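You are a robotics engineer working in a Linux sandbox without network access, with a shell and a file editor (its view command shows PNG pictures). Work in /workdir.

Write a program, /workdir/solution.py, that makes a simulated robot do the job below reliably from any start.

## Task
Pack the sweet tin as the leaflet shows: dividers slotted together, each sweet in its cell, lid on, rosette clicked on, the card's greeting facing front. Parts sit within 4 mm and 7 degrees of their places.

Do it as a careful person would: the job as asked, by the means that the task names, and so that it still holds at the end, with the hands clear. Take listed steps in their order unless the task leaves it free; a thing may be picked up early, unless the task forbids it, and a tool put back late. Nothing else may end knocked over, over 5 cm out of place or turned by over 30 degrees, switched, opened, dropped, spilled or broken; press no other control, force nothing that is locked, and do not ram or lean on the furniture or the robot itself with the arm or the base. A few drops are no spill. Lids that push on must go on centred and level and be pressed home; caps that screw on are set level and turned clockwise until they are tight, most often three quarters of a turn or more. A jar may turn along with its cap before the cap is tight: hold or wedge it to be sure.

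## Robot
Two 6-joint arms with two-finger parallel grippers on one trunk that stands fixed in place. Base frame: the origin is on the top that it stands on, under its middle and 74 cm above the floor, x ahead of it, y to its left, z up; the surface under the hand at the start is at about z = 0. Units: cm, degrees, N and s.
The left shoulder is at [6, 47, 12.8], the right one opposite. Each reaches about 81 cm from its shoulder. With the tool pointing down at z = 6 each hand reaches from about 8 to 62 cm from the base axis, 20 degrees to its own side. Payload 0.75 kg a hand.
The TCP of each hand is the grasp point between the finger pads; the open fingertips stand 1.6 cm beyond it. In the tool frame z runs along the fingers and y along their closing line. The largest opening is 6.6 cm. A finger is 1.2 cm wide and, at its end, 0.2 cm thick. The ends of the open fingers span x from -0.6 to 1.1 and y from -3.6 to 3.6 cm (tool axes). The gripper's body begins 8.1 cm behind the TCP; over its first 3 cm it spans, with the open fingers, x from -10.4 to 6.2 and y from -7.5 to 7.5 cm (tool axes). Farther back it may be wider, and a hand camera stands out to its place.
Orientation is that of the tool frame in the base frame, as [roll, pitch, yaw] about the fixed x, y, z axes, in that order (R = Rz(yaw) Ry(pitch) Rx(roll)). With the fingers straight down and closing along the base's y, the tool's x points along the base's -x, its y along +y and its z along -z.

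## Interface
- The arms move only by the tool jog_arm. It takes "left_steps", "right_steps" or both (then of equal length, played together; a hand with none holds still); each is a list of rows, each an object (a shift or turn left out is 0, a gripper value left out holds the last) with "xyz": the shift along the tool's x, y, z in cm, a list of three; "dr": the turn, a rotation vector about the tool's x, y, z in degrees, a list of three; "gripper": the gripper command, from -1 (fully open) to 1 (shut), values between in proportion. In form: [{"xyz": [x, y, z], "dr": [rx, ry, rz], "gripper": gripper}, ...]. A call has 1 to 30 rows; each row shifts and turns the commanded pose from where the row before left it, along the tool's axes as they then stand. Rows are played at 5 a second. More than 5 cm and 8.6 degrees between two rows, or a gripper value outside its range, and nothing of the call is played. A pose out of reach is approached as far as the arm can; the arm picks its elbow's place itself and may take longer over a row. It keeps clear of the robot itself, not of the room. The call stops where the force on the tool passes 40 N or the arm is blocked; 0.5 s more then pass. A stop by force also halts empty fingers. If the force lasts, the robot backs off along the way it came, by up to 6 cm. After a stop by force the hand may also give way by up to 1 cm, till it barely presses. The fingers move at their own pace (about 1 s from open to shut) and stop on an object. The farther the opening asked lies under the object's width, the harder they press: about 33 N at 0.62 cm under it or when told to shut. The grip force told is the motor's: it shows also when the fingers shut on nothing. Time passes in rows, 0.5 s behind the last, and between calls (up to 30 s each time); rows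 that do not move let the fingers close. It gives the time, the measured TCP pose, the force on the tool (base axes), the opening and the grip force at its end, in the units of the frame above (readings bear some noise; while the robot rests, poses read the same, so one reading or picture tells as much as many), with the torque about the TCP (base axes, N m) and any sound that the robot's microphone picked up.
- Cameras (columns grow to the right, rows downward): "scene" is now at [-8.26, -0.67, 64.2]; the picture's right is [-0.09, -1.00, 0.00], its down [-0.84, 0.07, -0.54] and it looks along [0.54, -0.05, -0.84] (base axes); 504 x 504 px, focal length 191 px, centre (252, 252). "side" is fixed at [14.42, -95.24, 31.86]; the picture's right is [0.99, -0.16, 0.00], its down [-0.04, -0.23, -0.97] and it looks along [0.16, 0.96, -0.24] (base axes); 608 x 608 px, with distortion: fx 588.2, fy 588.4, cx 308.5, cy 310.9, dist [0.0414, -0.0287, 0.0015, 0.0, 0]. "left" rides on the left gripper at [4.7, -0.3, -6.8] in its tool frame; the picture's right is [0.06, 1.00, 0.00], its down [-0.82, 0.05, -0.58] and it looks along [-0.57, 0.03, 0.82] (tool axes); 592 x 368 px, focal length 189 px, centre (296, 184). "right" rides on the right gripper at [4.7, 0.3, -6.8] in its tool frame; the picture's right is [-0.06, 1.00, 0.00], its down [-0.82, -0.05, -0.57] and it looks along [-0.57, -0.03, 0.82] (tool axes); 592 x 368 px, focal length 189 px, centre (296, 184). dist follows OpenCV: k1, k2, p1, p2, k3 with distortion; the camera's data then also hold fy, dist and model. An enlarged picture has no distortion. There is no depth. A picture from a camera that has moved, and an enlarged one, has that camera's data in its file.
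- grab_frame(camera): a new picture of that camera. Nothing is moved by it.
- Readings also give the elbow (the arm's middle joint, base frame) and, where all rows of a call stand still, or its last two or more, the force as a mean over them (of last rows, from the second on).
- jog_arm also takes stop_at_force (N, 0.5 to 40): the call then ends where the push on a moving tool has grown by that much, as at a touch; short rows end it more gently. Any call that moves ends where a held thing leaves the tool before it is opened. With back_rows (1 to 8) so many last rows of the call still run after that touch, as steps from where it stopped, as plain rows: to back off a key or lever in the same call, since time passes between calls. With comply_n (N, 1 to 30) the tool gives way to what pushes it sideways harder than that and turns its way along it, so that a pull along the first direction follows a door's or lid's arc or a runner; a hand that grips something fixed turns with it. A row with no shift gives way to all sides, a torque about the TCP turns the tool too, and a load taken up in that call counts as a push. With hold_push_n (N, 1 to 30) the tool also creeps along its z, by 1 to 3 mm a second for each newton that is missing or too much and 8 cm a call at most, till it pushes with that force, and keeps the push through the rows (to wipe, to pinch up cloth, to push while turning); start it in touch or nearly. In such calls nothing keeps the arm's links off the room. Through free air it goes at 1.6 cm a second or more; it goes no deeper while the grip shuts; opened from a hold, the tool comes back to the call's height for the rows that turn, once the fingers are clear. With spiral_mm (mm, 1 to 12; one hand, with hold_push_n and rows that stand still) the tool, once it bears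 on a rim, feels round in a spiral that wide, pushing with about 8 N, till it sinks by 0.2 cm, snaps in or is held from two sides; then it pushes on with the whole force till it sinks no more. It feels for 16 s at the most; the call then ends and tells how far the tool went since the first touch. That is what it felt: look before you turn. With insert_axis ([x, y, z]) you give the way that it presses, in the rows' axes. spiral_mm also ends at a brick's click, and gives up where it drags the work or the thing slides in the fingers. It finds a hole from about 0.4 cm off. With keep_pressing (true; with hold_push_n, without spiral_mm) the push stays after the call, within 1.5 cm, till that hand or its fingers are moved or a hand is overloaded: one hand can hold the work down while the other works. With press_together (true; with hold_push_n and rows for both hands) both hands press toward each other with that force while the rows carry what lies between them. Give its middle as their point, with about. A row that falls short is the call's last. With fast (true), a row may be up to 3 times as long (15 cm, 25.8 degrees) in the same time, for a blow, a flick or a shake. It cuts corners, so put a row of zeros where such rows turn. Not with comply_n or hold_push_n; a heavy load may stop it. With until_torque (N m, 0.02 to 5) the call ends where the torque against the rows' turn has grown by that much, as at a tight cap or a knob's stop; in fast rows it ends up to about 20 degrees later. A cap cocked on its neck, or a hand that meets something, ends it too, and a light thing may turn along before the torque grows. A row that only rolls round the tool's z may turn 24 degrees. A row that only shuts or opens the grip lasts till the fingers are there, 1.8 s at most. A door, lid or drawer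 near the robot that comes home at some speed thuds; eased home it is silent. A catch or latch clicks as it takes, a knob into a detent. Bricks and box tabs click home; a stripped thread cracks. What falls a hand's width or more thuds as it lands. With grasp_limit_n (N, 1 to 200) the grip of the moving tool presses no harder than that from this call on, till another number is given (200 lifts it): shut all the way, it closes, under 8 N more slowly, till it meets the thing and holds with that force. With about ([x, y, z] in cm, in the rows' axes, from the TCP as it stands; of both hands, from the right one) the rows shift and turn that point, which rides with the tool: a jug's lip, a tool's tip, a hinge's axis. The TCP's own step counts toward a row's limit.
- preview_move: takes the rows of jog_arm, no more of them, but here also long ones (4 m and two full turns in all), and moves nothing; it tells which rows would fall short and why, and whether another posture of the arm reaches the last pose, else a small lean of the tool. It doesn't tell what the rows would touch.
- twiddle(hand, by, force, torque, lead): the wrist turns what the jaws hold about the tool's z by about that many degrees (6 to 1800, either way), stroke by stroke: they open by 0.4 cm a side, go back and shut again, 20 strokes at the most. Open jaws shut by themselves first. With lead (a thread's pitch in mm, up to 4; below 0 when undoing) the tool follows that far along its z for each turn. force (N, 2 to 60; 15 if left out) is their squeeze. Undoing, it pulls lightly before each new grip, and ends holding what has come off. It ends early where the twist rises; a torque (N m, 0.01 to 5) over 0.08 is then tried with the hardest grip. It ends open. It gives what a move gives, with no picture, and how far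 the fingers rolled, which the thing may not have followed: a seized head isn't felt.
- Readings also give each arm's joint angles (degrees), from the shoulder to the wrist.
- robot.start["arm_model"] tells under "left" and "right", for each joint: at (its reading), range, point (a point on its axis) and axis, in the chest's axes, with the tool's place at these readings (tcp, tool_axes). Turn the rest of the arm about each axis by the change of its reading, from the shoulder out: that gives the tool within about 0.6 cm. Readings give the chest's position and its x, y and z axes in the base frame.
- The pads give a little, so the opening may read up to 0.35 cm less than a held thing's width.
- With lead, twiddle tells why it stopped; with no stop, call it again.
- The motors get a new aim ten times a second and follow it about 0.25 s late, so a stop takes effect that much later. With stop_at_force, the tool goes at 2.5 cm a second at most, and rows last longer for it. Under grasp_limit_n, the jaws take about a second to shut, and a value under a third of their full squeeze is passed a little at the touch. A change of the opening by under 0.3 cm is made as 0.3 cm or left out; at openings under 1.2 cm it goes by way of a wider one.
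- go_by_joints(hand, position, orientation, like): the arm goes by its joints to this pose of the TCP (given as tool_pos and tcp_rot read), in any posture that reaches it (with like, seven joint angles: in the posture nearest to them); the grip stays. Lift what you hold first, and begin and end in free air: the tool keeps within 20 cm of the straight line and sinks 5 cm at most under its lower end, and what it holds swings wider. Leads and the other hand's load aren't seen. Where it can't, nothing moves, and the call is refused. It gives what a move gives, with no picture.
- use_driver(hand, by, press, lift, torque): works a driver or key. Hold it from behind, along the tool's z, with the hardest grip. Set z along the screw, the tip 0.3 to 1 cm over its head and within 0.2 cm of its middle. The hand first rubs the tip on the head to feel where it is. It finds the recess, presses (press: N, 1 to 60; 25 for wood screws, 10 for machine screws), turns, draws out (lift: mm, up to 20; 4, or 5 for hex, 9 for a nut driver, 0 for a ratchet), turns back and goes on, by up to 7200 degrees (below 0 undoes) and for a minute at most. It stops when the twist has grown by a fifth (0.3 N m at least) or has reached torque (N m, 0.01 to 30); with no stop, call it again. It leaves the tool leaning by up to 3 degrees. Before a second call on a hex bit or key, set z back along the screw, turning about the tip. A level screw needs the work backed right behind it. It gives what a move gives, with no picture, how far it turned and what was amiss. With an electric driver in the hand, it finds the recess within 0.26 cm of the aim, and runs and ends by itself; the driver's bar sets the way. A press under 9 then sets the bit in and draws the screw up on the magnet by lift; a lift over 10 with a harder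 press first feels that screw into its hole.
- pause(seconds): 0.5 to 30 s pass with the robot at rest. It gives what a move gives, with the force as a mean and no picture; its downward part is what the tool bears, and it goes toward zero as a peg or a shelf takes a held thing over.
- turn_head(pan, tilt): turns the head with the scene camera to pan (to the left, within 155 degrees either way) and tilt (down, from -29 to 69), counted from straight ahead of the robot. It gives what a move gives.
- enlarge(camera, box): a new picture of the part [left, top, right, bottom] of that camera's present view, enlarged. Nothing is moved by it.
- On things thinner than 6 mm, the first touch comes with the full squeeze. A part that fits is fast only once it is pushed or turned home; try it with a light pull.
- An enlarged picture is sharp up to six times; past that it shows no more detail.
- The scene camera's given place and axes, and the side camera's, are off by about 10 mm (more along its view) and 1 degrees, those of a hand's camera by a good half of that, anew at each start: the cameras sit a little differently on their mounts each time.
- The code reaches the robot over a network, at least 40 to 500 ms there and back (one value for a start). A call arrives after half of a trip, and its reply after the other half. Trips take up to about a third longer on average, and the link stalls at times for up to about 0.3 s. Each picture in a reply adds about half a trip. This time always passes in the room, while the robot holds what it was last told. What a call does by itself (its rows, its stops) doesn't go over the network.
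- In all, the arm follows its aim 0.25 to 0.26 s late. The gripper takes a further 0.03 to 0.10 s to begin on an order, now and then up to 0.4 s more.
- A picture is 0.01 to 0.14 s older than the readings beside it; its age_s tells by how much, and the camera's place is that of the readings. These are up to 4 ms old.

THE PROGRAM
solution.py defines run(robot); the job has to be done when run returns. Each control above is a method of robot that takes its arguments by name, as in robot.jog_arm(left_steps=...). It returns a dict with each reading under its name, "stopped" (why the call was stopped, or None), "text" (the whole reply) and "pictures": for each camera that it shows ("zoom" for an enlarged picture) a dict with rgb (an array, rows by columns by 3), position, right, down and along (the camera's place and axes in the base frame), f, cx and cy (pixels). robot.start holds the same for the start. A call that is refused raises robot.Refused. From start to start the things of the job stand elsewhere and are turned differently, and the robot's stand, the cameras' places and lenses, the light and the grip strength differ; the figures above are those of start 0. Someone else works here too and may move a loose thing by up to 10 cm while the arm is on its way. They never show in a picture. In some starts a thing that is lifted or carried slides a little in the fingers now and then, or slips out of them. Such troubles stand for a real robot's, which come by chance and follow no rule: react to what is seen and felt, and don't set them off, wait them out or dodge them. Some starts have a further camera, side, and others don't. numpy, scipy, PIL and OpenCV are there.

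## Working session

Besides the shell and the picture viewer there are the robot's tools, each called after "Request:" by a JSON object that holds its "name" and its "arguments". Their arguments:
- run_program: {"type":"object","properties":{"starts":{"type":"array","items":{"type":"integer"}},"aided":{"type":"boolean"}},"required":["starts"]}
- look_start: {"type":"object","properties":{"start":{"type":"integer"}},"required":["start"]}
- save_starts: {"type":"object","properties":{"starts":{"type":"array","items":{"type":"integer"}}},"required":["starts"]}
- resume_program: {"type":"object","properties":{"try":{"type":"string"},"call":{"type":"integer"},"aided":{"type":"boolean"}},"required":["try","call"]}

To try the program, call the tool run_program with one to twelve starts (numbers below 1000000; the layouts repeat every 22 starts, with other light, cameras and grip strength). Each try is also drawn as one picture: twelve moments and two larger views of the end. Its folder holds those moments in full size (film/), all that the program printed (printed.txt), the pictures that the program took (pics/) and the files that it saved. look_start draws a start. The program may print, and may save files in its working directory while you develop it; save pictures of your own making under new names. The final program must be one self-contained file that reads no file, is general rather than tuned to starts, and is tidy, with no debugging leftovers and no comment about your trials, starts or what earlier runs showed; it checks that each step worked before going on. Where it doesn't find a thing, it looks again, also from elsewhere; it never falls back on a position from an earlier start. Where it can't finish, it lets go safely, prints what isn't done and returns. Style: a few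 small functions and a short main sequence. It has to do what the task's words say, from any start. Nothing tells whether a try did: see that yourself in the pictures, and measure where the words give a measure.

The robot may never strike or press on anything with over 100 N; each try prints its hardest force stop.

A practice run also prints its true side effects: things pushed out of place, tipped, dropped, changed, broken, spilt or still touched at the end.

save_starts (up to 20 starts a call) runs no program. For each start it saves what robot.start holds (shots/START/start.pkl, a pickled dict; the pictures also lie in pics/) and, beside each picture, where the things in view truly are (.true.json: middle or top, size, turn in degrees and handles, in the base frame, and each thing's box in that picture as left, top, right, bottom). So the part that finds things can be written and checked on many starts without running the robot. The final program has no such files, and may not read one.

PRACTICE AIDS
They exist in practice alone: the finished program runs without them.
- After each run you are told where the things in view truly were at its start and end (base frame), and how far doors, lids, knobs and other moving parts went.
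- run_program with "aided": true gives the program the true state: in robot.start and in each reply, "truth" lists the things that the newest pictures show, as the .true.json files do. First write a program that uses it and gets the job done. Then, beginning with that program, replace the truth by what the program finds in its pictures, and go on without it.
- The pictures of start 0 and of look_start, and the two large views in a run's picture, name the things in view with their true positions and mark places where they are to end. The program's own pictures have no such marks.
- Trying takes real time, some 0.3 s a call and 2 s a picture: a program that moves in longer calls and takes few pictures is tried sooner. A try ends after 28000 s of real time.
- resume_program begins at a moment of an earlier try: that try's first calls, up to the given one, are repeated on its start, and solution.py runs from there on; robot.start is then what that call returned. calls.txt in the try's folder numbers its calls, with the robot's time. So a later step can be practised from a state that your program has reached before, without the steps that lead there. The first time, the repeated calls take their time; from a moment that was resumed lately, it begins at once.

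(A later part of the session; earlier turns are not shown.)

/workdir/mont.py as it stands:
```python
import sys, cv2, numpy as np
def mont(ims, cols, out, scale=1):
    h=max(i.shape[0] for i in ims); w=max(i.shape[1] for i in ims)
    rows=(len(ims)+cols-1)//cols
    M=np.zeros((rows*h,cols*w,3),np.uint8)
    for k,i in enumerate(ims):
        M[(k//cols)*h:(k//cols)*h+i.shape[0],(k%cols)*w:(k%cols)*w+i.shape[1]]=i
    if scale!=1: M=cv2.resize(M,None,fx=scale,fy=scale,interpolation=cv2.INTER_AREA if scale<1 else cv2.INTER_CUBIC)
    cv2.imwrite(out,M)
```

Request:
{"name": "run_program", "arguments": {"starts": [0]}}

```text
start 0: the program ran to its end; ended at 53 s after 62 calls; force stops 0; side effects: none; picture: runs/004_start0/film.png
truly, at the start (base frame, cm): sweet tin middle [37.6, -2.7, 2.3], turned -90.0 degrees; long divider middle [42.8, 25.5, 1.6], turned -90.0 degrees; long divider middle [46.3, 25.5, 1.6], turned -90.0 degrees; short divider middle [20.2, -27.6, 1.6], turned -90.0 degrees; short divider middle [23.6, -27.6, 1.6], turned -90.0 degrees; short divider middle [27.0, -27.6, 1.6], turned -90.0 degrees; carrot barfi middle [28.3, 31.4, 2.1], turned 180.0 degrees; pista peda middle [8.5, 23.3, 1.7], turned 55.0 degrees; coconut laddoo middle [21.8, 15.0, 2.1], turned 98.0 degrees; carrot barfi middle [15.1, 19.5, 1.7], turned -160.0 degrees; besan laddoo middle [11.7, 30.7, 1.7], turned 67.0 degrees; carrot barfi middle [35.8, 36.0, 2.1], turned 51.0 degrees; besan laddoo middle [29.1, 22.8, 2.1], turned 87.0 degrees; pista peda middle [21.4, 27.7, 2.1], turned 114.0 degrees; coconut laddoo middle [28.8, 15.0, 2.1], turned 4.0 degrees; besan laddoo middle [35.8, 29.0, 2.1], turned 98.0 degrees
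truly, at the end (base frame, cm): sweet tin middle [37.6, -2.7, 2.3], turned -90.0 degrees; long divider middle [42.8, 25.5, 1.6], turned -90.0 degrees; long divider middle [46.3, 25.5, 1.6], turned -90.0 degrees; short divider middle [20.2, -27.6, 1.6], turned -90.0 degrees; short divider middle [23.6, -27.6, 1.6], turned -90.0 degrees; short divider middle [27.0, -27.6, 1.6], turned -90.0 degrees; carrot barfi middle [28.3, 31.4, 2.1], turned 180.0 degrees; pista peda middle [8.5, 23.3, 1.7], turned 55.0 degrees; coconut laddoo middle [21.8, 15.0, 2.1], turned 98.0 degrees; carrot barfi middle [15.1, 19.5, 1.7], turned -160.0 degrees; besan laddoo middle [11.7, 30.7, 1.7], turned 67.0 degrees; carrot barfi middle [35.8, 36.0, 2.1], turned 51.0 degrees; besan laddoo middle [29.1, 22.8, 2.1], turned 87.0 degrees; pista peda middle [21.4, 27.7, 2.1], turned 114.0 degrees; coconut laddoo middle [28.8, 15.0, 2.1], turned 4.0 degrees; besan laddoo middle [35.8, 29.0, 2.1], turned 98.0 degrees
45.8, 0.0, 38.0, 0.0, 97.3, 58.3] 6.6 None []
[0, 0, -0.1] 34.1 [34.98, 0.12, 12.96] [179.1, -0.4, -180.0] [-7.6, 13.2, -2.5] [58.3, 45.8, 0.0, 37.5, 0.0, 97.7, 58.3] 6.6 None []
[0, 0, -0.1] 34.9 [34.98, 0.1, 13.18] [179.2, -0.4, -180.0] [-6.3, 8.1, -3.0] [58.3, 45.9, 0.0, 37.0, 0.0, 98.0, 58.3] 6.6 None []
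rz 35.9 [34.99, 0.09, 13.26] [179.0, -0.5, 179.7] [-8.0, 14.1, -3.9] [58.3, 46.3, 0.0, 36.0, 0.0, 98.9, 58.0] 6.6 None []
rz 36.7 [34.99, 0.05, 13.26] [179.1, -0.5, 179.3] [1.4, -1.7, 3.1] [58.3, 46.4, 0.0, 35.9, 0.0, 98.8, 57.5] 6.6 None []
rz 37.5 [35.01, 0.0, 13.25] [179.3, -0.5, 178.9] [1.6, -4.5, 3.4] [58.3, 46.4, 0.0, 35.9, 0.1, 98.7, 57.2] 6.6 None []
rz 38.3 [35.01, 0.01, 13.23] [179.2, -0.6, 178.1] [1.5, -2.4, 1.8] [58.3, 46.4, 0.0, 36.0, 0.1, 98.6, 56.3] 6.6 None []
rz 39.1 [35.0, 0.03, 13.21] [179.1, -0.6, 178.4] [-1.5, 2.0, -1.2] [58.3, 46.4, 0.0, 35.9, 0.1, 98.7, 56.7] 6.6 None []
rz 39.9 [34.96, 0.02, 13.16] [179.2, -0.7, 178.8] [3.7, -5.2, 4.3] [58.3, 46.4, 0.0, 36.1, 0.2, 98.6, 57.0] 6.6 None []
rz 40.7 [34.94, -0.0, 13.14] [179.2, -0.7, 179.0] [0.4, -0.6, 2.1] [58.3, 46.4, 0.0, 36.1, 0.2, 98.6, 57.3] 6.6 None []
rz 41.5 [34.96, 0.03, 12.81] [179.1, -0.7, 179.9] [-0.7, 0.5, 0.9] [58.3, 46.3, 0.0, 36.8, 0.2, 98.0, 58.2] 6.6 None []
down4 42.6 [34.91, 0.23, 8.63] [178.6, -0.9, -179.9] [4.3, -7.0, 2.1] [58.2, 45.5, 0.0, 46.3, 0.1, 89.8, 58.3] 6.6 None []
pause 44.2 [34.88, 0.25, 8.54] [178.6, -0.9, -179.9] [3.1, -6.2, 2.8] [58.2, 45.5, 0.0, 46.5, 0.1, 89.7, 58.3] 6.6 None []
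up4 45.2 [34.88, 0.15, 12.62] [178.6, -0.9, 180.0] [-6.5, 10.5, -3.8] [58.3, 46.4, 0.0, 37.2, 0.1, 98.2, 58.2] 6.6 None []
pause 46.9 [34.91, 0.15, 12.73] [178.6, -0.9, 180.0] [-6.3, 9.3, -3.3] [58.3, 46.4, 0.0, 36.9, 0.1, 98.4, 58.2] 6.6 None []
y4 47.9 [34.91, 3.88, 11.53] [177.6, -1.7, -179.9] [8.6, -12.3, 1.8] [56.1, 37.5, 0.0, 55.4, 0.1, 90.1, 56.2] 6.6 None []
y-4 48.9 [35.12, 0.28, 13.32] [179.2, -0.6, -180.0] [-8.6, 13.8, -3.3] [58.1, 45.8, 0.0, 36.8, 0.1, 98.4, 58.0] 6.6 None []
x4 49.9 [31.16, 0.05, 11.38] [177.3, -1.4, -180.0] [8.4, -15.0, 2.1] [61.8, 41.5, 0.0, 48.5, 0.0, 93.0, 61.7] 6.6 None []
x-4 50.9 [34.69, 0.07, 13.19] [179.1, -0.5, -179.9] [-8.6, 14.6, -4.0] [58.6, 45.5, 0.0, 37.6, 0.1, 97.9, 58.6] 6.6 None []
(368, 592, 3) 2.30 times; it has an f, cx and cy of its own
shut 52.9 [34.85, 0.11, 13.19] [179.2, -0.7, -179.8] [-6.4, 9.3, -2.4] [58.3, 45.7, 0.0, 37.3, 0.2, 98.0, 58.5] 0.0 None []
(368, 592, 3) 3.68 times; it has an f, cx and cy of its own
```

```bash
cd /workdir; d=$(ls -d runs/* | tail -1); grep -v '^\(left_\|right_\|chest\|head\)' $d/printed.txt; ls $d/pics
```

```text
/workdir/runs/004_start0 True ['Refused', 'start']
go 2.8 [34.92, 0.36, 13.31] [178.9, -0.6, -180.0] [-8.0, 13.1, -2.3] [58.2, 45.4, 0.0, 37.5, 0.0, 98.3, 58.2] 6.6 None []
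zero 3.6 [34.93, 0.27, 13.29] [179.0, -0.5, -179.9] [-5.0, 9.2, -2.0] [58.2, 45.5, 0.0, 37.4, 0.0, 98.2, 58.2] 6.6 None []
zero 4.4 [34.95, 0.24, 13.28] [179.1, -0.5, -179.9] [-4.2, 6.8, -2.0] [58.2, 45.5, 0.0, 37.3, 0.0, 98.2, 58.2] 6.6 None []
zero 5.2 [34.95, 0.23, 13.28] [179.1, -0.5, 180.0] [-4.6, 6.7, -1.1] [58.2, 45.6, 0.0, 37.3, 0.0, 98.2, 58.2] 6.6 None []
time: 5.2
left joints allow a turn about the tool's z of: [230.0, -110.0]
['stopped', 'text', 'time', 'left_tool_pos', 'left_tcp_rot', 'left_ft_force', 'left_mean force', 'left_moment', 'left_grip_width', 'left_finger_force', 'left_joint angles', 'left_elbow', 'right_tool_pos', 'right_tcp_rot', 'right_ft_force', 'right_mean force', 'right_moment', 'right_grip_width', 'right_finger_force', 'right_joint angles', 'right_elbow', "left joints allow a turn about the tool's z of", 'chest position', 'chest axes', 'head pan, tilt', 'pictures']
[0.1, 0, 0] 6.0 [34.95, 0.22, 13.27] [179.1, -0.5, 180.0] [-3.4, 5.8, -0.6] [58.3, 45.6, 0.0, 37.3, 0.0, 98.1, 58.2] 6.6 None []
[0.1, 0, 0] 6.8 [34.88, 0.14, 13.28] [179.2, -0.4, -179.9] [-0.1, 0.1, 1.9] [58.4, 45.5, 0.0, 37.4, 0.0, 97.9, 58.4] 6.6 None []
[0.1, 0, 0] 7.8 [34.83, 0.1, 13.17] [179.2, -0.4, -179.9] [3.5, -5.0, 2.9] [58.4, 45.5, 0.0, 37.7, 0.0, 97.7, 58.5] 6.6 None []
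[0.1, 0, 0] 8.6 [34.66, 0.08, 12.97] [179.0, -0.5, -179.9] [4.0, -6.8, 3.8] [58.6, 45.4, 0.0, 38.2, 0.0, 97.5, 58.6] 6.6 None []
[0.1, 0, 0] 9.5 [34.53, 0.12, 12.71] [178.8, -0.7, -179.9] [5.6, -8.1, 3.0] [58.7, 45.4, 0.0, 38.8, 0.0, 97.2, 58.7] 6.6 None []
[0.1, 0, 0] 10.3 [34.52, 0.13, 12.69] [178.7, -0.7, -179.9] [5.0, -7.7, 2.7] [58.7, 45.4, 0.0, 38.9, 0.0, 97.2, 58.7] 6.6 None []
[-0.1, 0, 0] 11.1 [34.46, 0.07, 12.62] [178.8, -0.7, -179.9] [4.0, -8.7, 3.3] [58.8, 45.4, 0.0, 39.0, 0.0, 97.1, 58.8] 6.6 None []
[-0.1, 0, 0] 11.9 [34.46, 0.06, 12.63] [178.8, -0.7, -179.9] [-2.3, 1.9, -1.5] [58.8, 45.4, 0.0, 38.9, 0.0, 97.1, 58.8] 6.6 None []
[-0.1, 0, 0] 12.7 [34.49, 0.07, 12.7] [178.8, -0.7, -179.9] [-7.1, 11.2, -4.2] [58.8, 45.5, 0.0, 38.7, 0.0, 97.3, 58.8] 6.6 None []
[-0.1, 0, 0] 13.6 [34.55, 0.09, 12.71] [178.8, -0.6, -179.9] [-4.6, 5.5, -1.9] [58.7, 45.5, 0.0, 38.6, 0.0, 97.3, 58.7] 6.6 None []
[-0.1, 0, 0] 14.4 [34.62, 0.08, 12.89] [179.0, -0.5, -179.9] [-6.5, 12.3, -5.3] [58.7, 45.5, 0.0, 38.2, 0.0, 97.5, 58.7] 6.6 None []
[-0.1, 0, 0] 15.3 [34.81, 0.07, 13.2] [179.2, -0.4, -179.9] [-8.9, 13.0, -4.9] [58.5, 45.7, 0.0, 37.3, 0.0, 98.0, 58.5] 6.6 None []
[0, 0.1, 0] 16.2 [34.84, 0.09, 13.27] [179.3, -0.4, -179.9] [-0.7, 1.2, 0.3] [58.4, 45.6, 0.0, 37.3, 0.0, 98.0, 58.5] 6.6 None []
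[0, 0.1, 0] 17.0 [34.91, 0.13, 13.07] [179.2, -0.4, -179.9] [3.8, -5.8, 3.0] [58.3, 45.6, 0.0, 37.8, 0.0, 97.7, 58.4] 6.6 None []
[0, 0.1, 0] 17.8 [34.87, 0.24, 12.76] [178.9, -0.6, -179.9] [4.4, -7.7, 3.6] [58.3, 45.5, 0.0, 38.5, 0.0, 97.3, 58.4] 6.6 None []
[0, 0.1, 0] 18.6 [34.82, 0.31, 12.43] [178.6, -0.8, -179.9] [5.2, -10.5, 3.4] [58.3, 45.4, 0.0, 39.2, 0.0, 96.9, 58.4] 6.6 None []
[0, 0.1, 0] 19.4 [34.89, 0.39, 12.41] [178.6, -0.8, -179.9] [5.3, -10.3, 2.4] [58.2, 45.4, 0.0, 39.3, 0.0, 96.9, 58.3] 6.6 None []
[0, 0.1, 0] 20.3 [34.94, 0.63, 12.0] [178.1, -1.1, -179.9] [7.6, -11.0, 3.0] [58.1, 45.3, 0.0, 40.3, 0.0, 96.6, 58.1] 6.6 None []
[0, -0.1, 0] 21.1 [34.94, 0.63, 12.0] [178.1, -1.1, -179.9] [3.0, -3.7, 0.7] [58.1, 45.3, 0.0, 40.2, 0.0, 96.6, 58.1] 6.6 None []
[0, -0.1, 0] 21.9 [34.96, 0.62, 12.03] [178.2, -1.1, -179.9] [-1.6, 2.1, -2.4] [58.1, 45.4, 0.0, 40.2, 0.0, 96.6, 58.1] 6.6 None []
[0, -0.1, 0] 22.7 [35.0, 0.53, 12.29] [178.4, -0.9, -179.9] [-4.6, 9.0, -4.0] [58.1, 45.4, 0.0, 39.5, 0.0, 96.9, 58.1] 6.6 None []
[0, -0.1, 0] 23.5 [35.0, 0.43, 12.44] [178.6, -0.8, -179.9] [-5.4, 9.2, -3.7] [58.1, 45.4, 0.0, 39.2, 0.0, 97.0, 58.1] 6.6 None []
[0, -0.1, 0] 24.3 [35.01, 0.38, 12.55] [178.7, -0.7, -179.9] [-5.1, 9.4, -4.9] [58.1, 45.5, 0.0, 39.0, 0.0, 97.1, 58.2] 6.6 None []
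[0, -0.1, 0] 25.2 [35.08, 0.23, 13.12] [179.2, -0.4, -179.9] [-8.4, 13.8, -5.1] [58.2, 45.6, 0.0, 37.6, 0.0, 97.7, 58.2] 6.6 None []
[0, 0, 0.1] 26.0 [35.08, 0.16, 13.2] [179.3, -0.3, -179.9] [-9.4, 14.8, -3.5] [58.2, 45.7, 0.0, 37.2, 0.0, 97.9, 58.2] 6.6 None []
[0, 0, 0.1] 26.8 [35.04, 0.12, 13.19] [179.4, -0.3, -179.9] [2.7, -1.8, 2.7] [58.3, 45.6, 0.0, 37.4, 0.0, 97.7, 58.3] 6.6 None []
[0, 0, 0.1] 27.6 [35.04, 0.08, 13.13] [179.4, -0.3, -179.9] [0.6, 0.6, 1.6] [58.3, 45.7, 0.0, 37.4, 0.0, 97.6, 58.3] 6.6 None []
[0, 0, 0.1] 28.4 [35.04, 0.08, 12.93] [179.4, -0.3, -179.9] [2.2, -4.5, 3.4] [58.3, 45.6, 0.0, 37.9, 0.0, 97.1, 58.3] 6.6 None []
[0, 0, 0.1] 29.2 [35.03, 0.1, 12.82] [179.3, -0.3, -179.9] [3.0, -4.8, 3.8] [58.3, 45.6, 0.0, 38.2, 0.0, 97.0, 58.3] 6.6 None []
[0, 0, 0.1] 30.1 [35.01, 0.1, 12.71] [179.2, -0.4, -179.9] [-1.3, 1.1, 2.1] [58.3, 45.6, 0.0, 38.4, 0.0, 96.9, 58.3] 6.6 None []
[0, 0, -0.1] 30.9 [35.01, 0.09, 12.69] [179.2, -0.4, -179.9] [-3.5, 6.0, -0.6] [58.3, 45.7, 0.0, 38.3, 0.0, 96.9, 58.3] 6.6 None []
[0, 0, -0.1] 31.7 [35.01, 0.09, 12.69] [179.2, -0.4, -179.9] [-6.6, 11.1, -3.5] [58.3, 45.7, 0.0, 38.2, 0.0, 97.0, 58.3] 6.6 None []
[0, 0, -0.1] 32.5 [34.99, 0.11, 12.76] [179.1, -0.5, -180.0] [-8.4, 12.4, -3.7] [58.3, 45.7, 0.0, 38.0, 0.0, 97.2, 58.3] 6.6 None []
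[0, 0, -0.1] 33.3 [34.98, 0.12, 12.77] [179.1, -0.5, -180.0] [-5.9, 12.2, -4.2] [58.3, 45.8, 0.0, 38.0, 0.0, 97.3, 58.3] 6.6 None []
[0, 0, -0.1] 34.1 [34.98, 0.12, 12.96] [179.1, -0.4, -180.0] [-7.6, 13.2, -2.5] [58.3, 45.8, 0.0, 37.5, 0.0, 97.7, 58.3] 6.6 None []
[0, 0, -0.1] 34.9 [34.98, 0.1, 13.18] [179.2, -0.4, -180.0] [-6.3, 8.1, -3.0] [58.3, 45.9, 0.0, 37.0, 0.0, 98.0, 58.3] 6.6 None []
rz 35.9 [34.99, 0.09, 13.26] [179.0, -0.5, 179.7] [-8.0, 14.1, -3.9] [58.3, 46.3, 0.0, 36.0, 0.0, 98.9, 58.0] 6.6 None []
rz 36.7 [34.99, 0.05, 13.26] [179.1, -0.5, 179.3] [1.4, -1.7, 3.1] [58.3, 46.4, 0.0, 35.9, 0.0, 98.8, 57.5] 6.6 None []
rz 37.5 [35.01, 0.0, 13.25] [179.3, -0.5, 178.9] [1.6, -4.5, 3.4] [58.3, 46.4, 0.0, 35.9, 0.1, 98.7, 57.2] 6.6 None []
rz 38.3 [35.01, 0.01, 13.23] [179.2, -0.6, 178.1] [1.5, -2.4, 1.8] [58.3, 46.4, 0.0, 36.0, 0.1, 98.6, 56.3] 6.6 None []
rz 39.1 [35.0, 0.03, 13.21] [179.1, -0.6, 178.4] [-1.5, 2.0, -1.2] [58.3, 46.4, 0.0, 35.9, 0.1, 98.7, 56.7] 6.6 None []
rz 39.9 [34.96, 0.02, 13.16] [179.2, -0.7, 178.8] [3.7, -5.2, 4.3] [58.3, 46.4, 0.0, 36.1, 0.2, 98.6, 57.0] 6.6 None []
rz 40.7 [34.94, -0.0, 13.14] [179.2, -0.7, 179.0] [0.4, -0.6, 2.1] [58.3, 46.4, 0.0, 36.1, 0.2, 98.6, 57.3] 6.6 None []
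rz 41.5 [34.96, 0.03, 12.81] [179.1, -0.7, 179.9] [-0.7, 0.5, 0.9] [58.3, 46.3, 0.0, 36.8, 0.2, 98.0, 58.2] 6.6 None []
down4 42.6 [34.91, 0.23, 8.63] [178.6, -0.9, -179.9] [4.3, -7.0, 2.1] [58.2, 45.5, 0.0, 46.3, 0.1, 89.8, 58.3] 6.6 None []
pause 44.2 [34.88, 0.25, 8.54] [178.6, -0.9, -179.9] [3.1, -6.2, 2.8] [58.2, 45.5, 0.0, 46.5, 0.1, 89.7, 58.3] 6.6 None []
up4 45.2 [34.88, 0.15, 12.62] [178.6, -0.9, 180.0] [-6.5, 10.5, -3.8] [58.3, 46.4, 0.0, 37.2, 0.1, 98.2, 58.2] 6.6 None []
pause 46.9 [34.91, 0.15, 12.73] [178.6, -0.9, 180.0] [-6.3, 9.3, -3.3] [58.3, 46.4, 0.0, 36.9, 0.1, 98.4, 58.2] 6.6 None []
y4 47.9 [34.91, 3.88, 11.53] [177.6, -1.7, -179.9] [8.6, -12.3, 1.8] [56.1, 37.5, 0.0, 55.4, 0.1, 90.1, 56.2] 6.6 None []
y-4 48.9 [35.12, 0.28, 13.32] [179.2, -0.6, -180.0] [-8.6, 13.8, -3.3] [58.1, 45.8, 0.0, 36.8, 0.1, 98.4, 58.0] 6.6 None []
x4 49.9 [31.16, 0.05, 11.38] [177.3, -1.4, -180.0] [8.4, -15.0, 2.1] [61.8, 41.5, 0.0, 48.5, 0.0, 93.0, 61.7] 6.6 None []
x-4 50.9 [34.69, 0.07, 13.19] [179.1, -0.5, -179.9] [-8.6, 14.6, -4.0] [58.6, 45.5, 0.0, 37.6, 0.1, 97.9, 58.6] 6.6 None []
(368, 592, 3) 2.30 times; it has an f, cx and cy of its own
shut 52.9 [34.85, 0.11, 13.19] [179.2, -0.7, -179.8] [-6.4, 9.3, -2.4] [58.3, 45.7, 0.0, 37.3, 0.2, 98.0, 58.5] 0.0 None []
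(368, 592, 3) 3.68 times; it has an f, cx and cy of its own
000_left.json
000_left.png
000_right.json
000_right.png
000_scene.json
000_scene.png
000_side.json
000_side.png
067_left.json
067_left.png
068_zoom.json
068_zoom.png
070_left.json
070_left.png
071_zoom.json
071_zoom.png
```

```bash
cd /workdir; python3 -c "
import cv2,glob
from mont import mont
fs=sorted(glob.glob('runs/004_start0/pics/0[67]*.png'))
mont([cv2.imread(f) for f in fs],2,'v/a.png',1.4)
import pickle
d=pickle.load(open('shots/3/start.pkl','rb'))
cv2.imwrite('v/b.png',cv2.resize(d['pictures']['side']['rgb'][200:520,200:608,::-1],None,fx=2,fy=2,interpolation=cv2.INTER_CUBIC))
"
```

```text
(no output)
```

View /workdir/v/a.png

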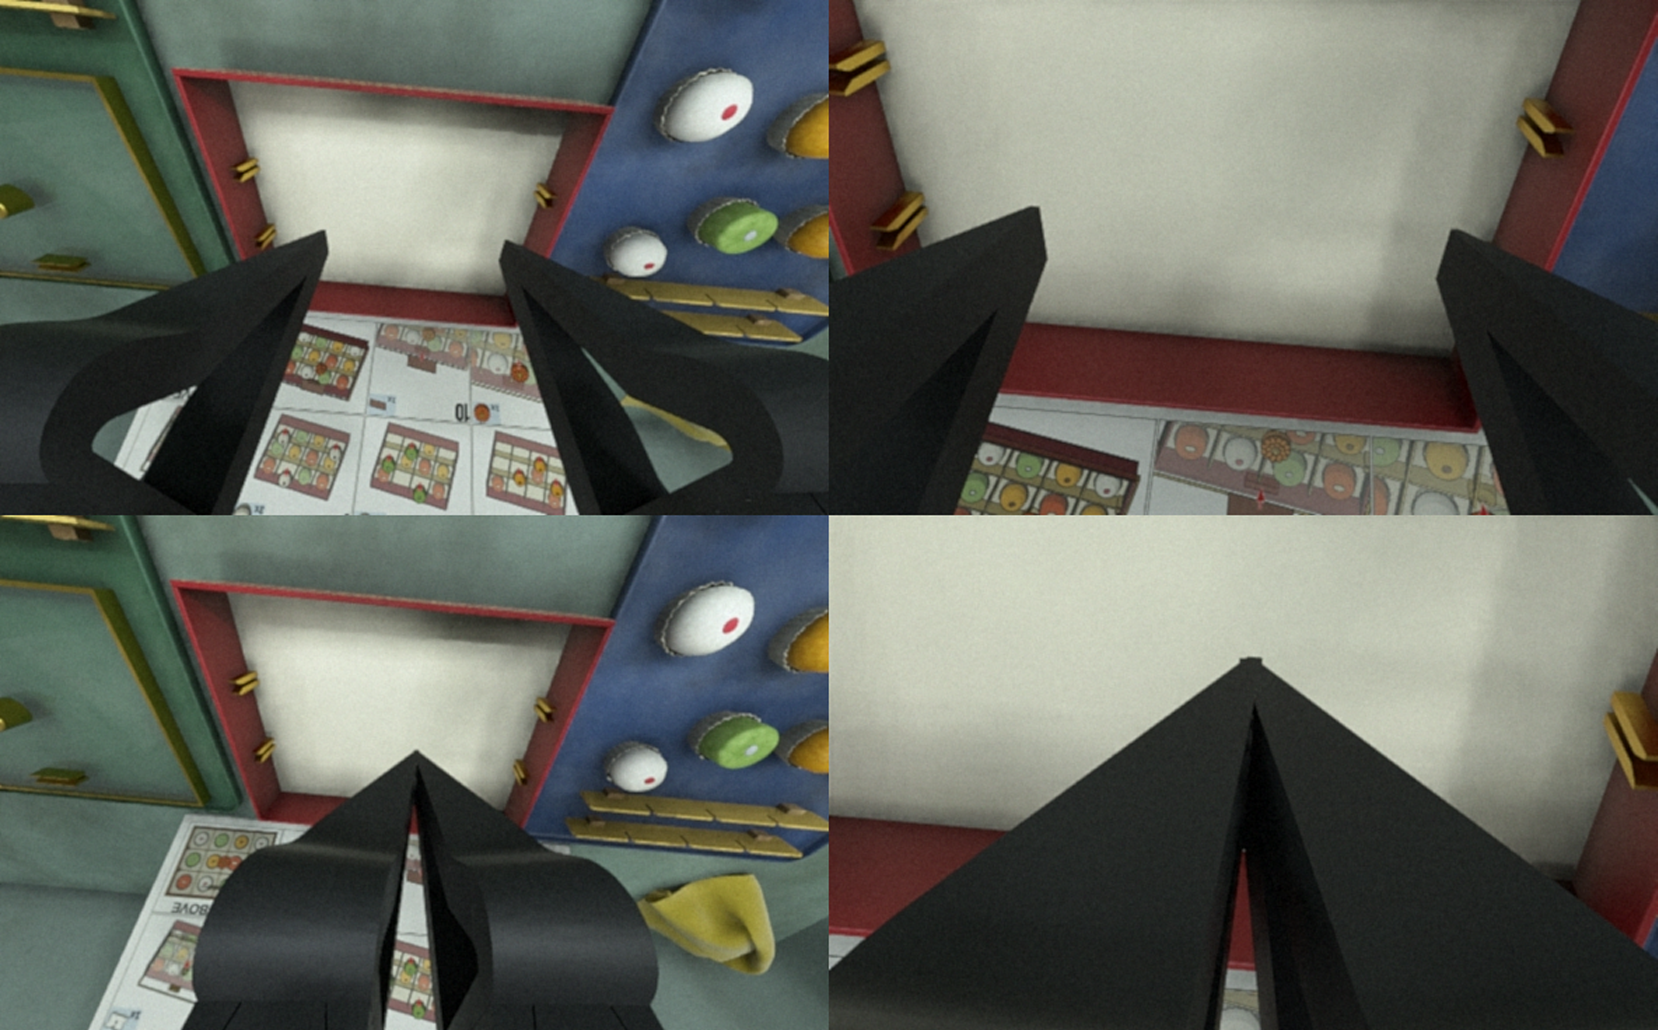

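View /workdir/v/b.png

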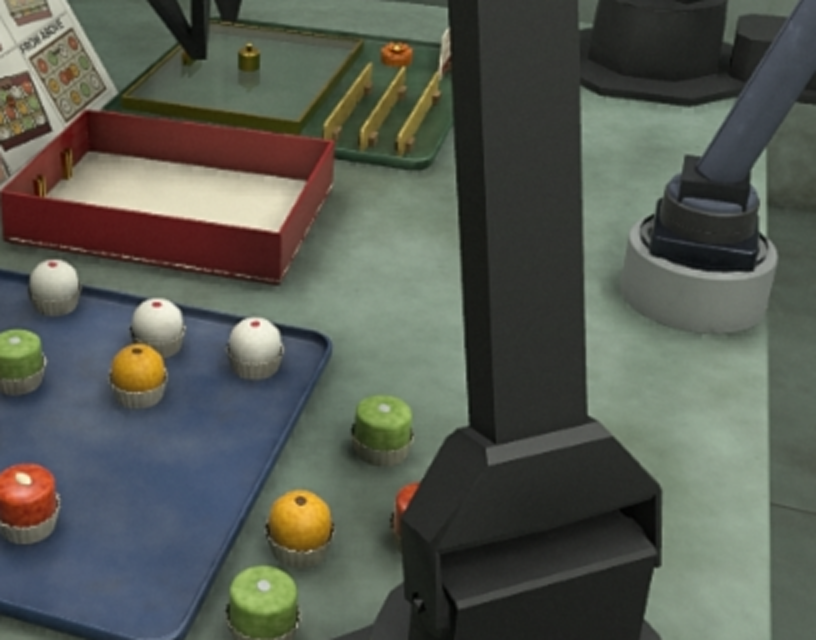

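```bash
cd /workdir; mkdir -p dev; cat > dev/base.py <<'E'
import numpy as np, cv2, pickle
from scipy.spatial.transform import Rotation as Rot
def pose(p=(0,0,0), R=None):
    T=np.eye(4); T[:3,3]=p
    if R is not None: T[:3,:3]=R
    return T
def rotv(v): return Rot.from_rotvec(v).as_matrix()
def eul(e): return Rot.from_euler('xyz',e,degrees=True).as_matrix()
def down(yaw=0): return eul([180,0,180+yaw])
inv=np.linalg.inv
def vec(T): return np.r_[T[:3,3],Rot.from_matrix(T[:3,:3]).as_rotvec(degrees=True)]
class Kin:
    def __init__(s,start,h):
        m=start['arm_model'][h]; k=[0,1,3,4,5,6]; s.k=k
        c=np.array(start['chest position'])
        s.q0=np.radians(m['at'])[k]; s.pt=np.array(m['point'])[k]+c
        s.ax=np.array(m['axis'])[k]; s.ax/=np.linalg.norm(s.ax,axis=1)[:,None]
        s.T0=pose(np.array(m['tcp'])+c,Rot.from_matrix(np.array(m['tool_axes']).T).as_matrix())
    def fk(s,q):
        T=np.eye(4); A=[];P=[]
        for a,p,d in zip(s.ax,s.pt,q-s.q0):
            A.append(T[:3,:3]@a); P.append(T[:3,:3]@p+T[:3,3])
            R=rotv(a*d); T=T@pose(p-R@p,R)
        T=T@s.T0; A=np.array(A); P=np.array(P)
        return T,np.vstack([np.cross(A,T[:3,3]-P).T,A.T])
    def ik(s,T,q):
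        q=np.array(q,float)
        for _ in range(30):
            F,J=s.fk(q)
            e=np.r_[T[:3,3]-F[:3,3],Rot.from_matrix(T[:3,:3]@F[:3,:3].T).as_rotvec()]
            d=np.linalg.solve(J.T@J+1e-6*np.eye(6),J.T@e); q+=d*min(1,0.3/(abs(d).max()+1e-12))
            if abs(d).max()<1e-7: break
        return q
class Rec:
    def __init__(s,robot): s.r=robot; s.start=robot.start; s.Refused=robot.Refused; s.log=[('start',{},robot.start,{})]; s.note={}
    def __getattr__(s,n):
        def f(**k):
            r=getattr(s.r,n)(**k); s.log.append((n,k,r,dict(s.note))); return r
        return f
    def save(s): pickle.dump(s.log,open('log.pkl','wb'))
class Arm:
    def __init__(s,robot,h):
        s.robot=robot; s.h=h; s.kin=Kin(robot.start,h); s.r=robot.start; s.cmd=s.read()
    def read(s): return pose(s.r[s.h+'_tool_pos'],eul(s.r[s.h+'_tcp_rot']))
    def go(s,T):
        s.robot.note[s.h]=T.copy()
        s.r=s.robot.go_by_joints(hand=s.h,position=T[:3,3].tolist(),orientation=Rot.from_matrix(T[:3,:3]).as_euler('xyz',degrees=True).tolist()); s.cmd=T.copy()
    def jog(s,T,step=2.0,still=0,**kw):
        d=vec(inv(s.cmd)@T); n=int(max(1,np.ceil(np.linalg.norm(d[:3])/step),np.ceil(np.linalg.norm(d[3:])/8)))
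        rows=[];A=s.cmd
        for i in range(1,n+1):
            B=s.cmd@pose(d[:3]*i/n,rotv(np.radians(d[3:])*i/n)); v=vec(inv(A)@B); A=B
            rows.append({'xyz':v[:3].tolist(),'dr':v[3:].tolist()})
        s.robot.note[s.h]=T.copy()
        s.r=s.robot.jog_arm(**{s.h+'_steps':rows+[{}]*still},**kw); s.cmd=T.copy()
        if s.r['stopped']: print('STOP',s.r['stopped'])
    def grip(s,g,**kw):
        s.r=s.robot.jog_arm(**{s.h+'_steps':[{'gripper':g}]},**kw)
    def show(s,tag=''):
        r=s.r;h=s.h
        print(tag,r['time'],r[h+'_tool_pos'],r[h+'_tcp_rot'],r[h+'_ft_force'],r[h+'_grip_width'],r[h+'_finger_force'],r['stopped'],[l for l in r['text'].split('\n') if not l.startswith(('left','right','time','chest','head'))])
def proj(p, X):
    d=np.asarray(X,float)-p['position']; z=d@p['along']
    return np.stack([p['cx']+p['f']*(d@p['right'])/z, p['cy']+p['f']*(d@p['down'])/z],-1)
def zoom(robot,cam,p,X,w):
    u,v=proj(p,X); H,W=p['rgb'].shape[:2]; h=w*H/W
    u=min(max(u,w/2),W-w/2); v=min(max(v,h/2),H-h/2)
    return robot.enlarge(camera=cam,box=[int(u-w/2),int(v-h/2),int(u-w/2)+int(w),int(v-h/2)+int(h)])['pictures']['zoom']
E
cat > solution.py <<'E'
import sys; sys.path.insert(0,'/workdir/dev')
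from base import *
def run(robot):
    robot=Rec(robot)
    try: main(robot)
    finally: robot.save()
def main(robot):
    L=Arm(robot,'left'); R=Arm(robot,'right')
    tin=[t for t in robot.start['truth'] if t['name']=='sweet tin'][0]; c=np.array(tin['centre'])
    L.go(pose([30,42,25],down())); R.go(pose([30,-42,25],down()))
    robot.turn_head(pan=0,tilt=60)
    p=robot.grab_frame(camera='scene')['pictures']['scene']
    zoom(robot,'scene',p,c,84)
    x=c[0]-8.4
    R.go(pose([x,c[1],14],down(90))); R.show('above')
    R.jog(pose([x,c[1],5.4],down(90))); R.show('down')
    robot.grab_frame(camera='right'); zoom(robot,'scene',p,[x,c[1],5],84)
    R.grip(1); R.show('grip')
    robot.grab_frame(camera='right'); zoom(robot,'scene',p,[x,c[1],5],84)
    R.jog(pose([x-14,c[1],5.4],down(90)),step=1); R.show('pulled')
    robot.grab_frame(camera='right'); zoom(robot,'scene',p,[x-8,c[1],5],84)
    R.grip(-1); R.show('open')
    R.jog(pose([x-14,c[1],14],down(90))); 
    R.go(pose([30,-42,25],down()))
    zoom(robot,'scene',p,[c[0]-14,c[1],2],90)
    rng=np.random.default_rng(0)
    for k in range(14):
        T=pose([rng.uniform(18,30),rng.uniform(-6,12),rng.uniform(11,18)],down(rng.choice([0,-90,-45,30])))
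        L.go(T)
        robot.grab_frame(camera='left')
        for j in range(4):
            T=T@pose(rng.normal(0,0.7,3),rotv(rng.normal(0,0.02,3)))
            L.jog(T)
        robot.grab_frame(camera='left')
    L.go(pose([30,42,25],down()))
E
```

```text
(no output)
```

Request:
{"name": "run_program", "arguments": {"starts": [0], "aided": true}}

```text
start 0: the program crashed; ended at 41 s after 48 calls; force stops 0; side effects: none; picture: runs/005_start0/film.png
truly, at the start (base frame, cm): sweet tin middle [37.6, -2.7, 2.3], turned -90.0 degrees; long divider middle [42.8, 25.5, 1.6], turned -90.0 degrees; long divider middle [46.3, 25.5, 1.6], turned -90.0 degrees; short divider middle [20.2, -27.6, 1.6], turned -90.0 degrees; short divider middle [23.6, -27.6, 1.6], turned -90.0 degrees; short divider middle [27.0, -27.6, 1.6], turned -90.0 degrees; carrot barfi middle [28.3, 31.4, 2.1], turned 180.0 degrees; pista peda middle [8.5, 23.3, 1.7], turned 55.0 degrees; coconut laddoo middle [21.8, 15.0, 2.1], turned 98.0 degrees; carrot barfi middle [15.1, 19.5, 1.7], turned -160.0 degrees; besan laddoo middle [11.7, 30.7, 1.7], turned 67.0 degrees; carrot barfi middle [35.8, 36.0, 2.1], turned 51.0 degrees; besan laddoo middle [29.1, 22.8, 2.1], turned 87.0 degrees; pista peda middle [21.4, 27.7, 2.1], turned 114.0 degrees; coconut laddoo middle [28.8, 15.0, 2.1], turned 4.0 degrees; besan laddoo middle [35.8, 29.0, 2.1], turned 98.0 degrees
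truly, at the end (base frame, cm): sweet tin middle [20.2, -2.9, 2.3], turned -90.0 degrees; long divider middle [42.8, 25.5, 1.6], turned -90.0 degrees; long divider middle [46.3, 25.5, 1.6], turned -90.0 degrees; short divider middle [20.2, -27.6, 1.6], turned -90.0 degrees; short divider middle [23.6, -27.6, 1.6], turned -90.0 degrees; short divider middle [27.0, -27.6, 1.6], turned -90.0 degrees; carrot barfi middle [28.3, 31.4, 2.1], turned 180.0 degrees; pista peda middle [8.5, 23.3, 1.7], turned 55.0 degrees; coconut laddoo middle [21.8, 15.0, 2.1], turned 98.0 degrees; carrot barfi middle [15.1, 19.5, 1.7], turned -160.0 degrees; besan laddoo middle [11.7, 30.7, 1.7], turned 67.0 degrees; carrot barfi middle [35.8, 36.0, 2.1], turned 51.0 degrees; besan laddoo middle [29.1, 22.8, 2.1], turned 87.0 degrees; pista peda middle [21.4, 27.7, 2.1], turned 114.0 degrees; coconut laddoo middle [28.8, 15.0, 2.1], turned 4.0 degrees; besan laddoo middle [35.8, 29.0, 2.1], turned 98.0 degrees
above 6.5 [29.14, -3.2, 13.35] [179.7, -1.1, -90.2] [-4.9, -8.5, -1.8] 6.6 0.1 None []
down 8.1 [29.34, -2.85, 5.19] [180.0, -0.4, -90.2] [1.1, 1.1, 1.9] 6.6 0.1 None []
grip 10.1 [29.29, -2.84, 4.95] [179.8, -0.5, -90.2] [0.2, -1.4, 1.1] 0.0 22.5 None []
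pulled 13.8 [16.1, -3.15, 3.95] [-179.8, -2.0, -90.5] [6.3, 8.0, 2.3] 0.0 22.2 None []
open 16.7 [16.87, -3.21, 4.15] [-179.2, -1.7, -91.1] [5.1, -1.2, 2.0] 6.53 0.1 None []
Traceback (most recent call last):
  File "solution.py", line 5, in run
    try: main(robot)
         ~~~~^^^^^^^
  File "solution.py", line 29, in main
    L.go(T)
    ~~~~^^^
  File "/workdir/dev/base.py", line 47, in go
    s.r=s.robot.go_by_joints(hand=s.h,position=T[:3,3].tolist(),orientation=Rot.from_matrix(T[:3,:3]).as_euler('xyz',degrees=True).tolist()); s.cmd=T.copy()
        ~~~~~~~~~~~~~~~~~~~~^^^^^^^^^^^^^^^^^^^^^^^^^^^^^^^^^^^^^^^^^^^^^^^^^^^^^^^^^^^^^^^^^^^^^^^^^^^^^^^^^^^^^^^^^^^^^^^^^^^^^^^^^^^^^^^^
  File "/workdir/dev/base.py", line 38, in f
    r=getattr(s.r,n)(**k); s.log.append((n,k,r,dict(s.note))); return r
Refused: it found no way there; nothing moved
```

```bash
cd /workdir; ls runs/005_start0/pics | grep png | tr '\n' ' '; python3 -c "
import cv2,glob
from mont import mont
fs=sorted(glob.glob('runs/005_start0/pics/0*.png'))[5:14]
mont([cv2.imread(f) for f in fs],3,'v/a.png',1.0)
import pickle
for n,k,r,note in pickle.load(open('runs/005_start0/log.pkl','rb')):
    t=[t for t in r.get('truth',[]) if t['name']=='sweet tin']
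    print(n,r.get('time'),t and (t[0]['centre'],t[0]['yaw']),end='; ')
"
```

```text
000_left.png 000_right.png 000_scene.png 000_side.png 004_scene.png 005_zoom.png 008_right.png 009_zoom.png 012_right.png 013_zoom.png 015_right.png 016_zoom.png 021_zoom.png 024_left.png 029_left.png 031_left.png 037_left.png 039_left.png 045_left.png 047_left.png 053_left.png start 0.0 ([37.6, -2.7, 2.3], -90.0); go_by_joints 1.8 ([37.6, -2.7, 2.3], -90.0); go_by_joints 3.2 ([37.6, -2.7, 2.3], -90.0); turn_head 4.3 ([37.6, -2.7, 2.3], -90.0); grab_frame None ([37.6, -2.7, 2.3], -90.0); enlarge None ([37.6, -2.7, 2.3], -90.0); go_by_joints 6.5 ([37.6, -2.7, 2.3], -90.0); jog_arm 8.1 ([31.8, -2.9, 2.3], -91.0); grab_frame None ([31.8, -2.9, 2.3], -91.0); enlarge None ([31.8, -2.9, 2.3], -91.0); jog_arm 10.1 ([31.8, -2.9, 2.3], -91.0); grab_frame None ([31.8, -2.9, 2.3], -91.0); enlarge None ([31.8, -2.9, 2.3], -91.0); jog_arm 13.8 ([23.4, -2.7, 2.3], -90.0); grab_frame None ([23.3, -2.7, 2.3], -90.0); enlarge None ([23.3, -2.7, 2.3], -90.0); jog_arm 16.7 ([20.9, -2.8, 2.3], -90.0); jog_arm 18.3 ([20.2, -2.9, 2.3], -90.0); go_by_joints 20.4 ([20.2, -2.9, 2.3], -90.0); enlarge None ([20.2, -2.9, 2.3], -90.0); go_by_joints 22.6 ([20.2, -2.9, 2.3], -90.0); grab_frame None ([20.2, -2.9, 2.3], -90.0); jog_arm 23.5 ([20.2, -2.9, 2.3], -90.0); jog_arm 24.3 ([20.2, -2.9, 2.3], -90.0); jog_arm 25.3 ([20.2, -2.9, 2.3], -90.0); jog_arm 26.1 ([20.2, -2.9, 2.3], -90.0); grab_frame None ([20.2, -2.9, 2.3], -90.0); go_by_joints 27.3 ([20.2, -2.9, 2.3], -90.0); grab_frame None ([20.2, -2.9, 2.3], -90.0); jog_arm 28.3 ([20.2, -2.9, 2.3], -90.0); jog_arm 29.1 ([20.2, -2.9, 2.3], -90.0); jog_arm 29.9 ([20.2, -2.9, 2.3], -90.0); jog_arm 30.7 ([20.2, -2.9, 2.3], -90.0); grab_frame None ([20.2, -2.9, 2.3], -90.0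); go_by_joints 32.1 ([20.2, -2.9, 2.3], -90.0); grab_frame None ([20.2, -2.9, 2.3], -90.0); jog_arm 33.1 ([20.2, -2.9, 2.3], -90.0); jog_arm 33.9 ([20.2, -2.9, 2.3], -90.0); jog_arm 34.7 ([20.2, -2.9, 2.3], -90.0); jog_arm 35.5 ([20.2, -2.9, 2.3], -90.0); grab_frame None ([20.2, -2.9, 2.3], -90.0); go_by_joints 37.0 ([20.2, -2.9, 2.3], -90.0); grab_frame None ([20.2, -2.9, 2.3], -90.0); jog_arm 38.0 ([20.2, -2.9, 2.3], -90.0); jog_arm 38.8 ([20.2, -2.9, 2.3], -90.0); jog_arm 39.6 ([20.2, -2.9, 2.3], -90.0); jog_arm 40.4 ([20.2, -2.9, 2.3], -90.0); grab_frame None ([20.2, -2.9, 2.3], -90.0); 
```

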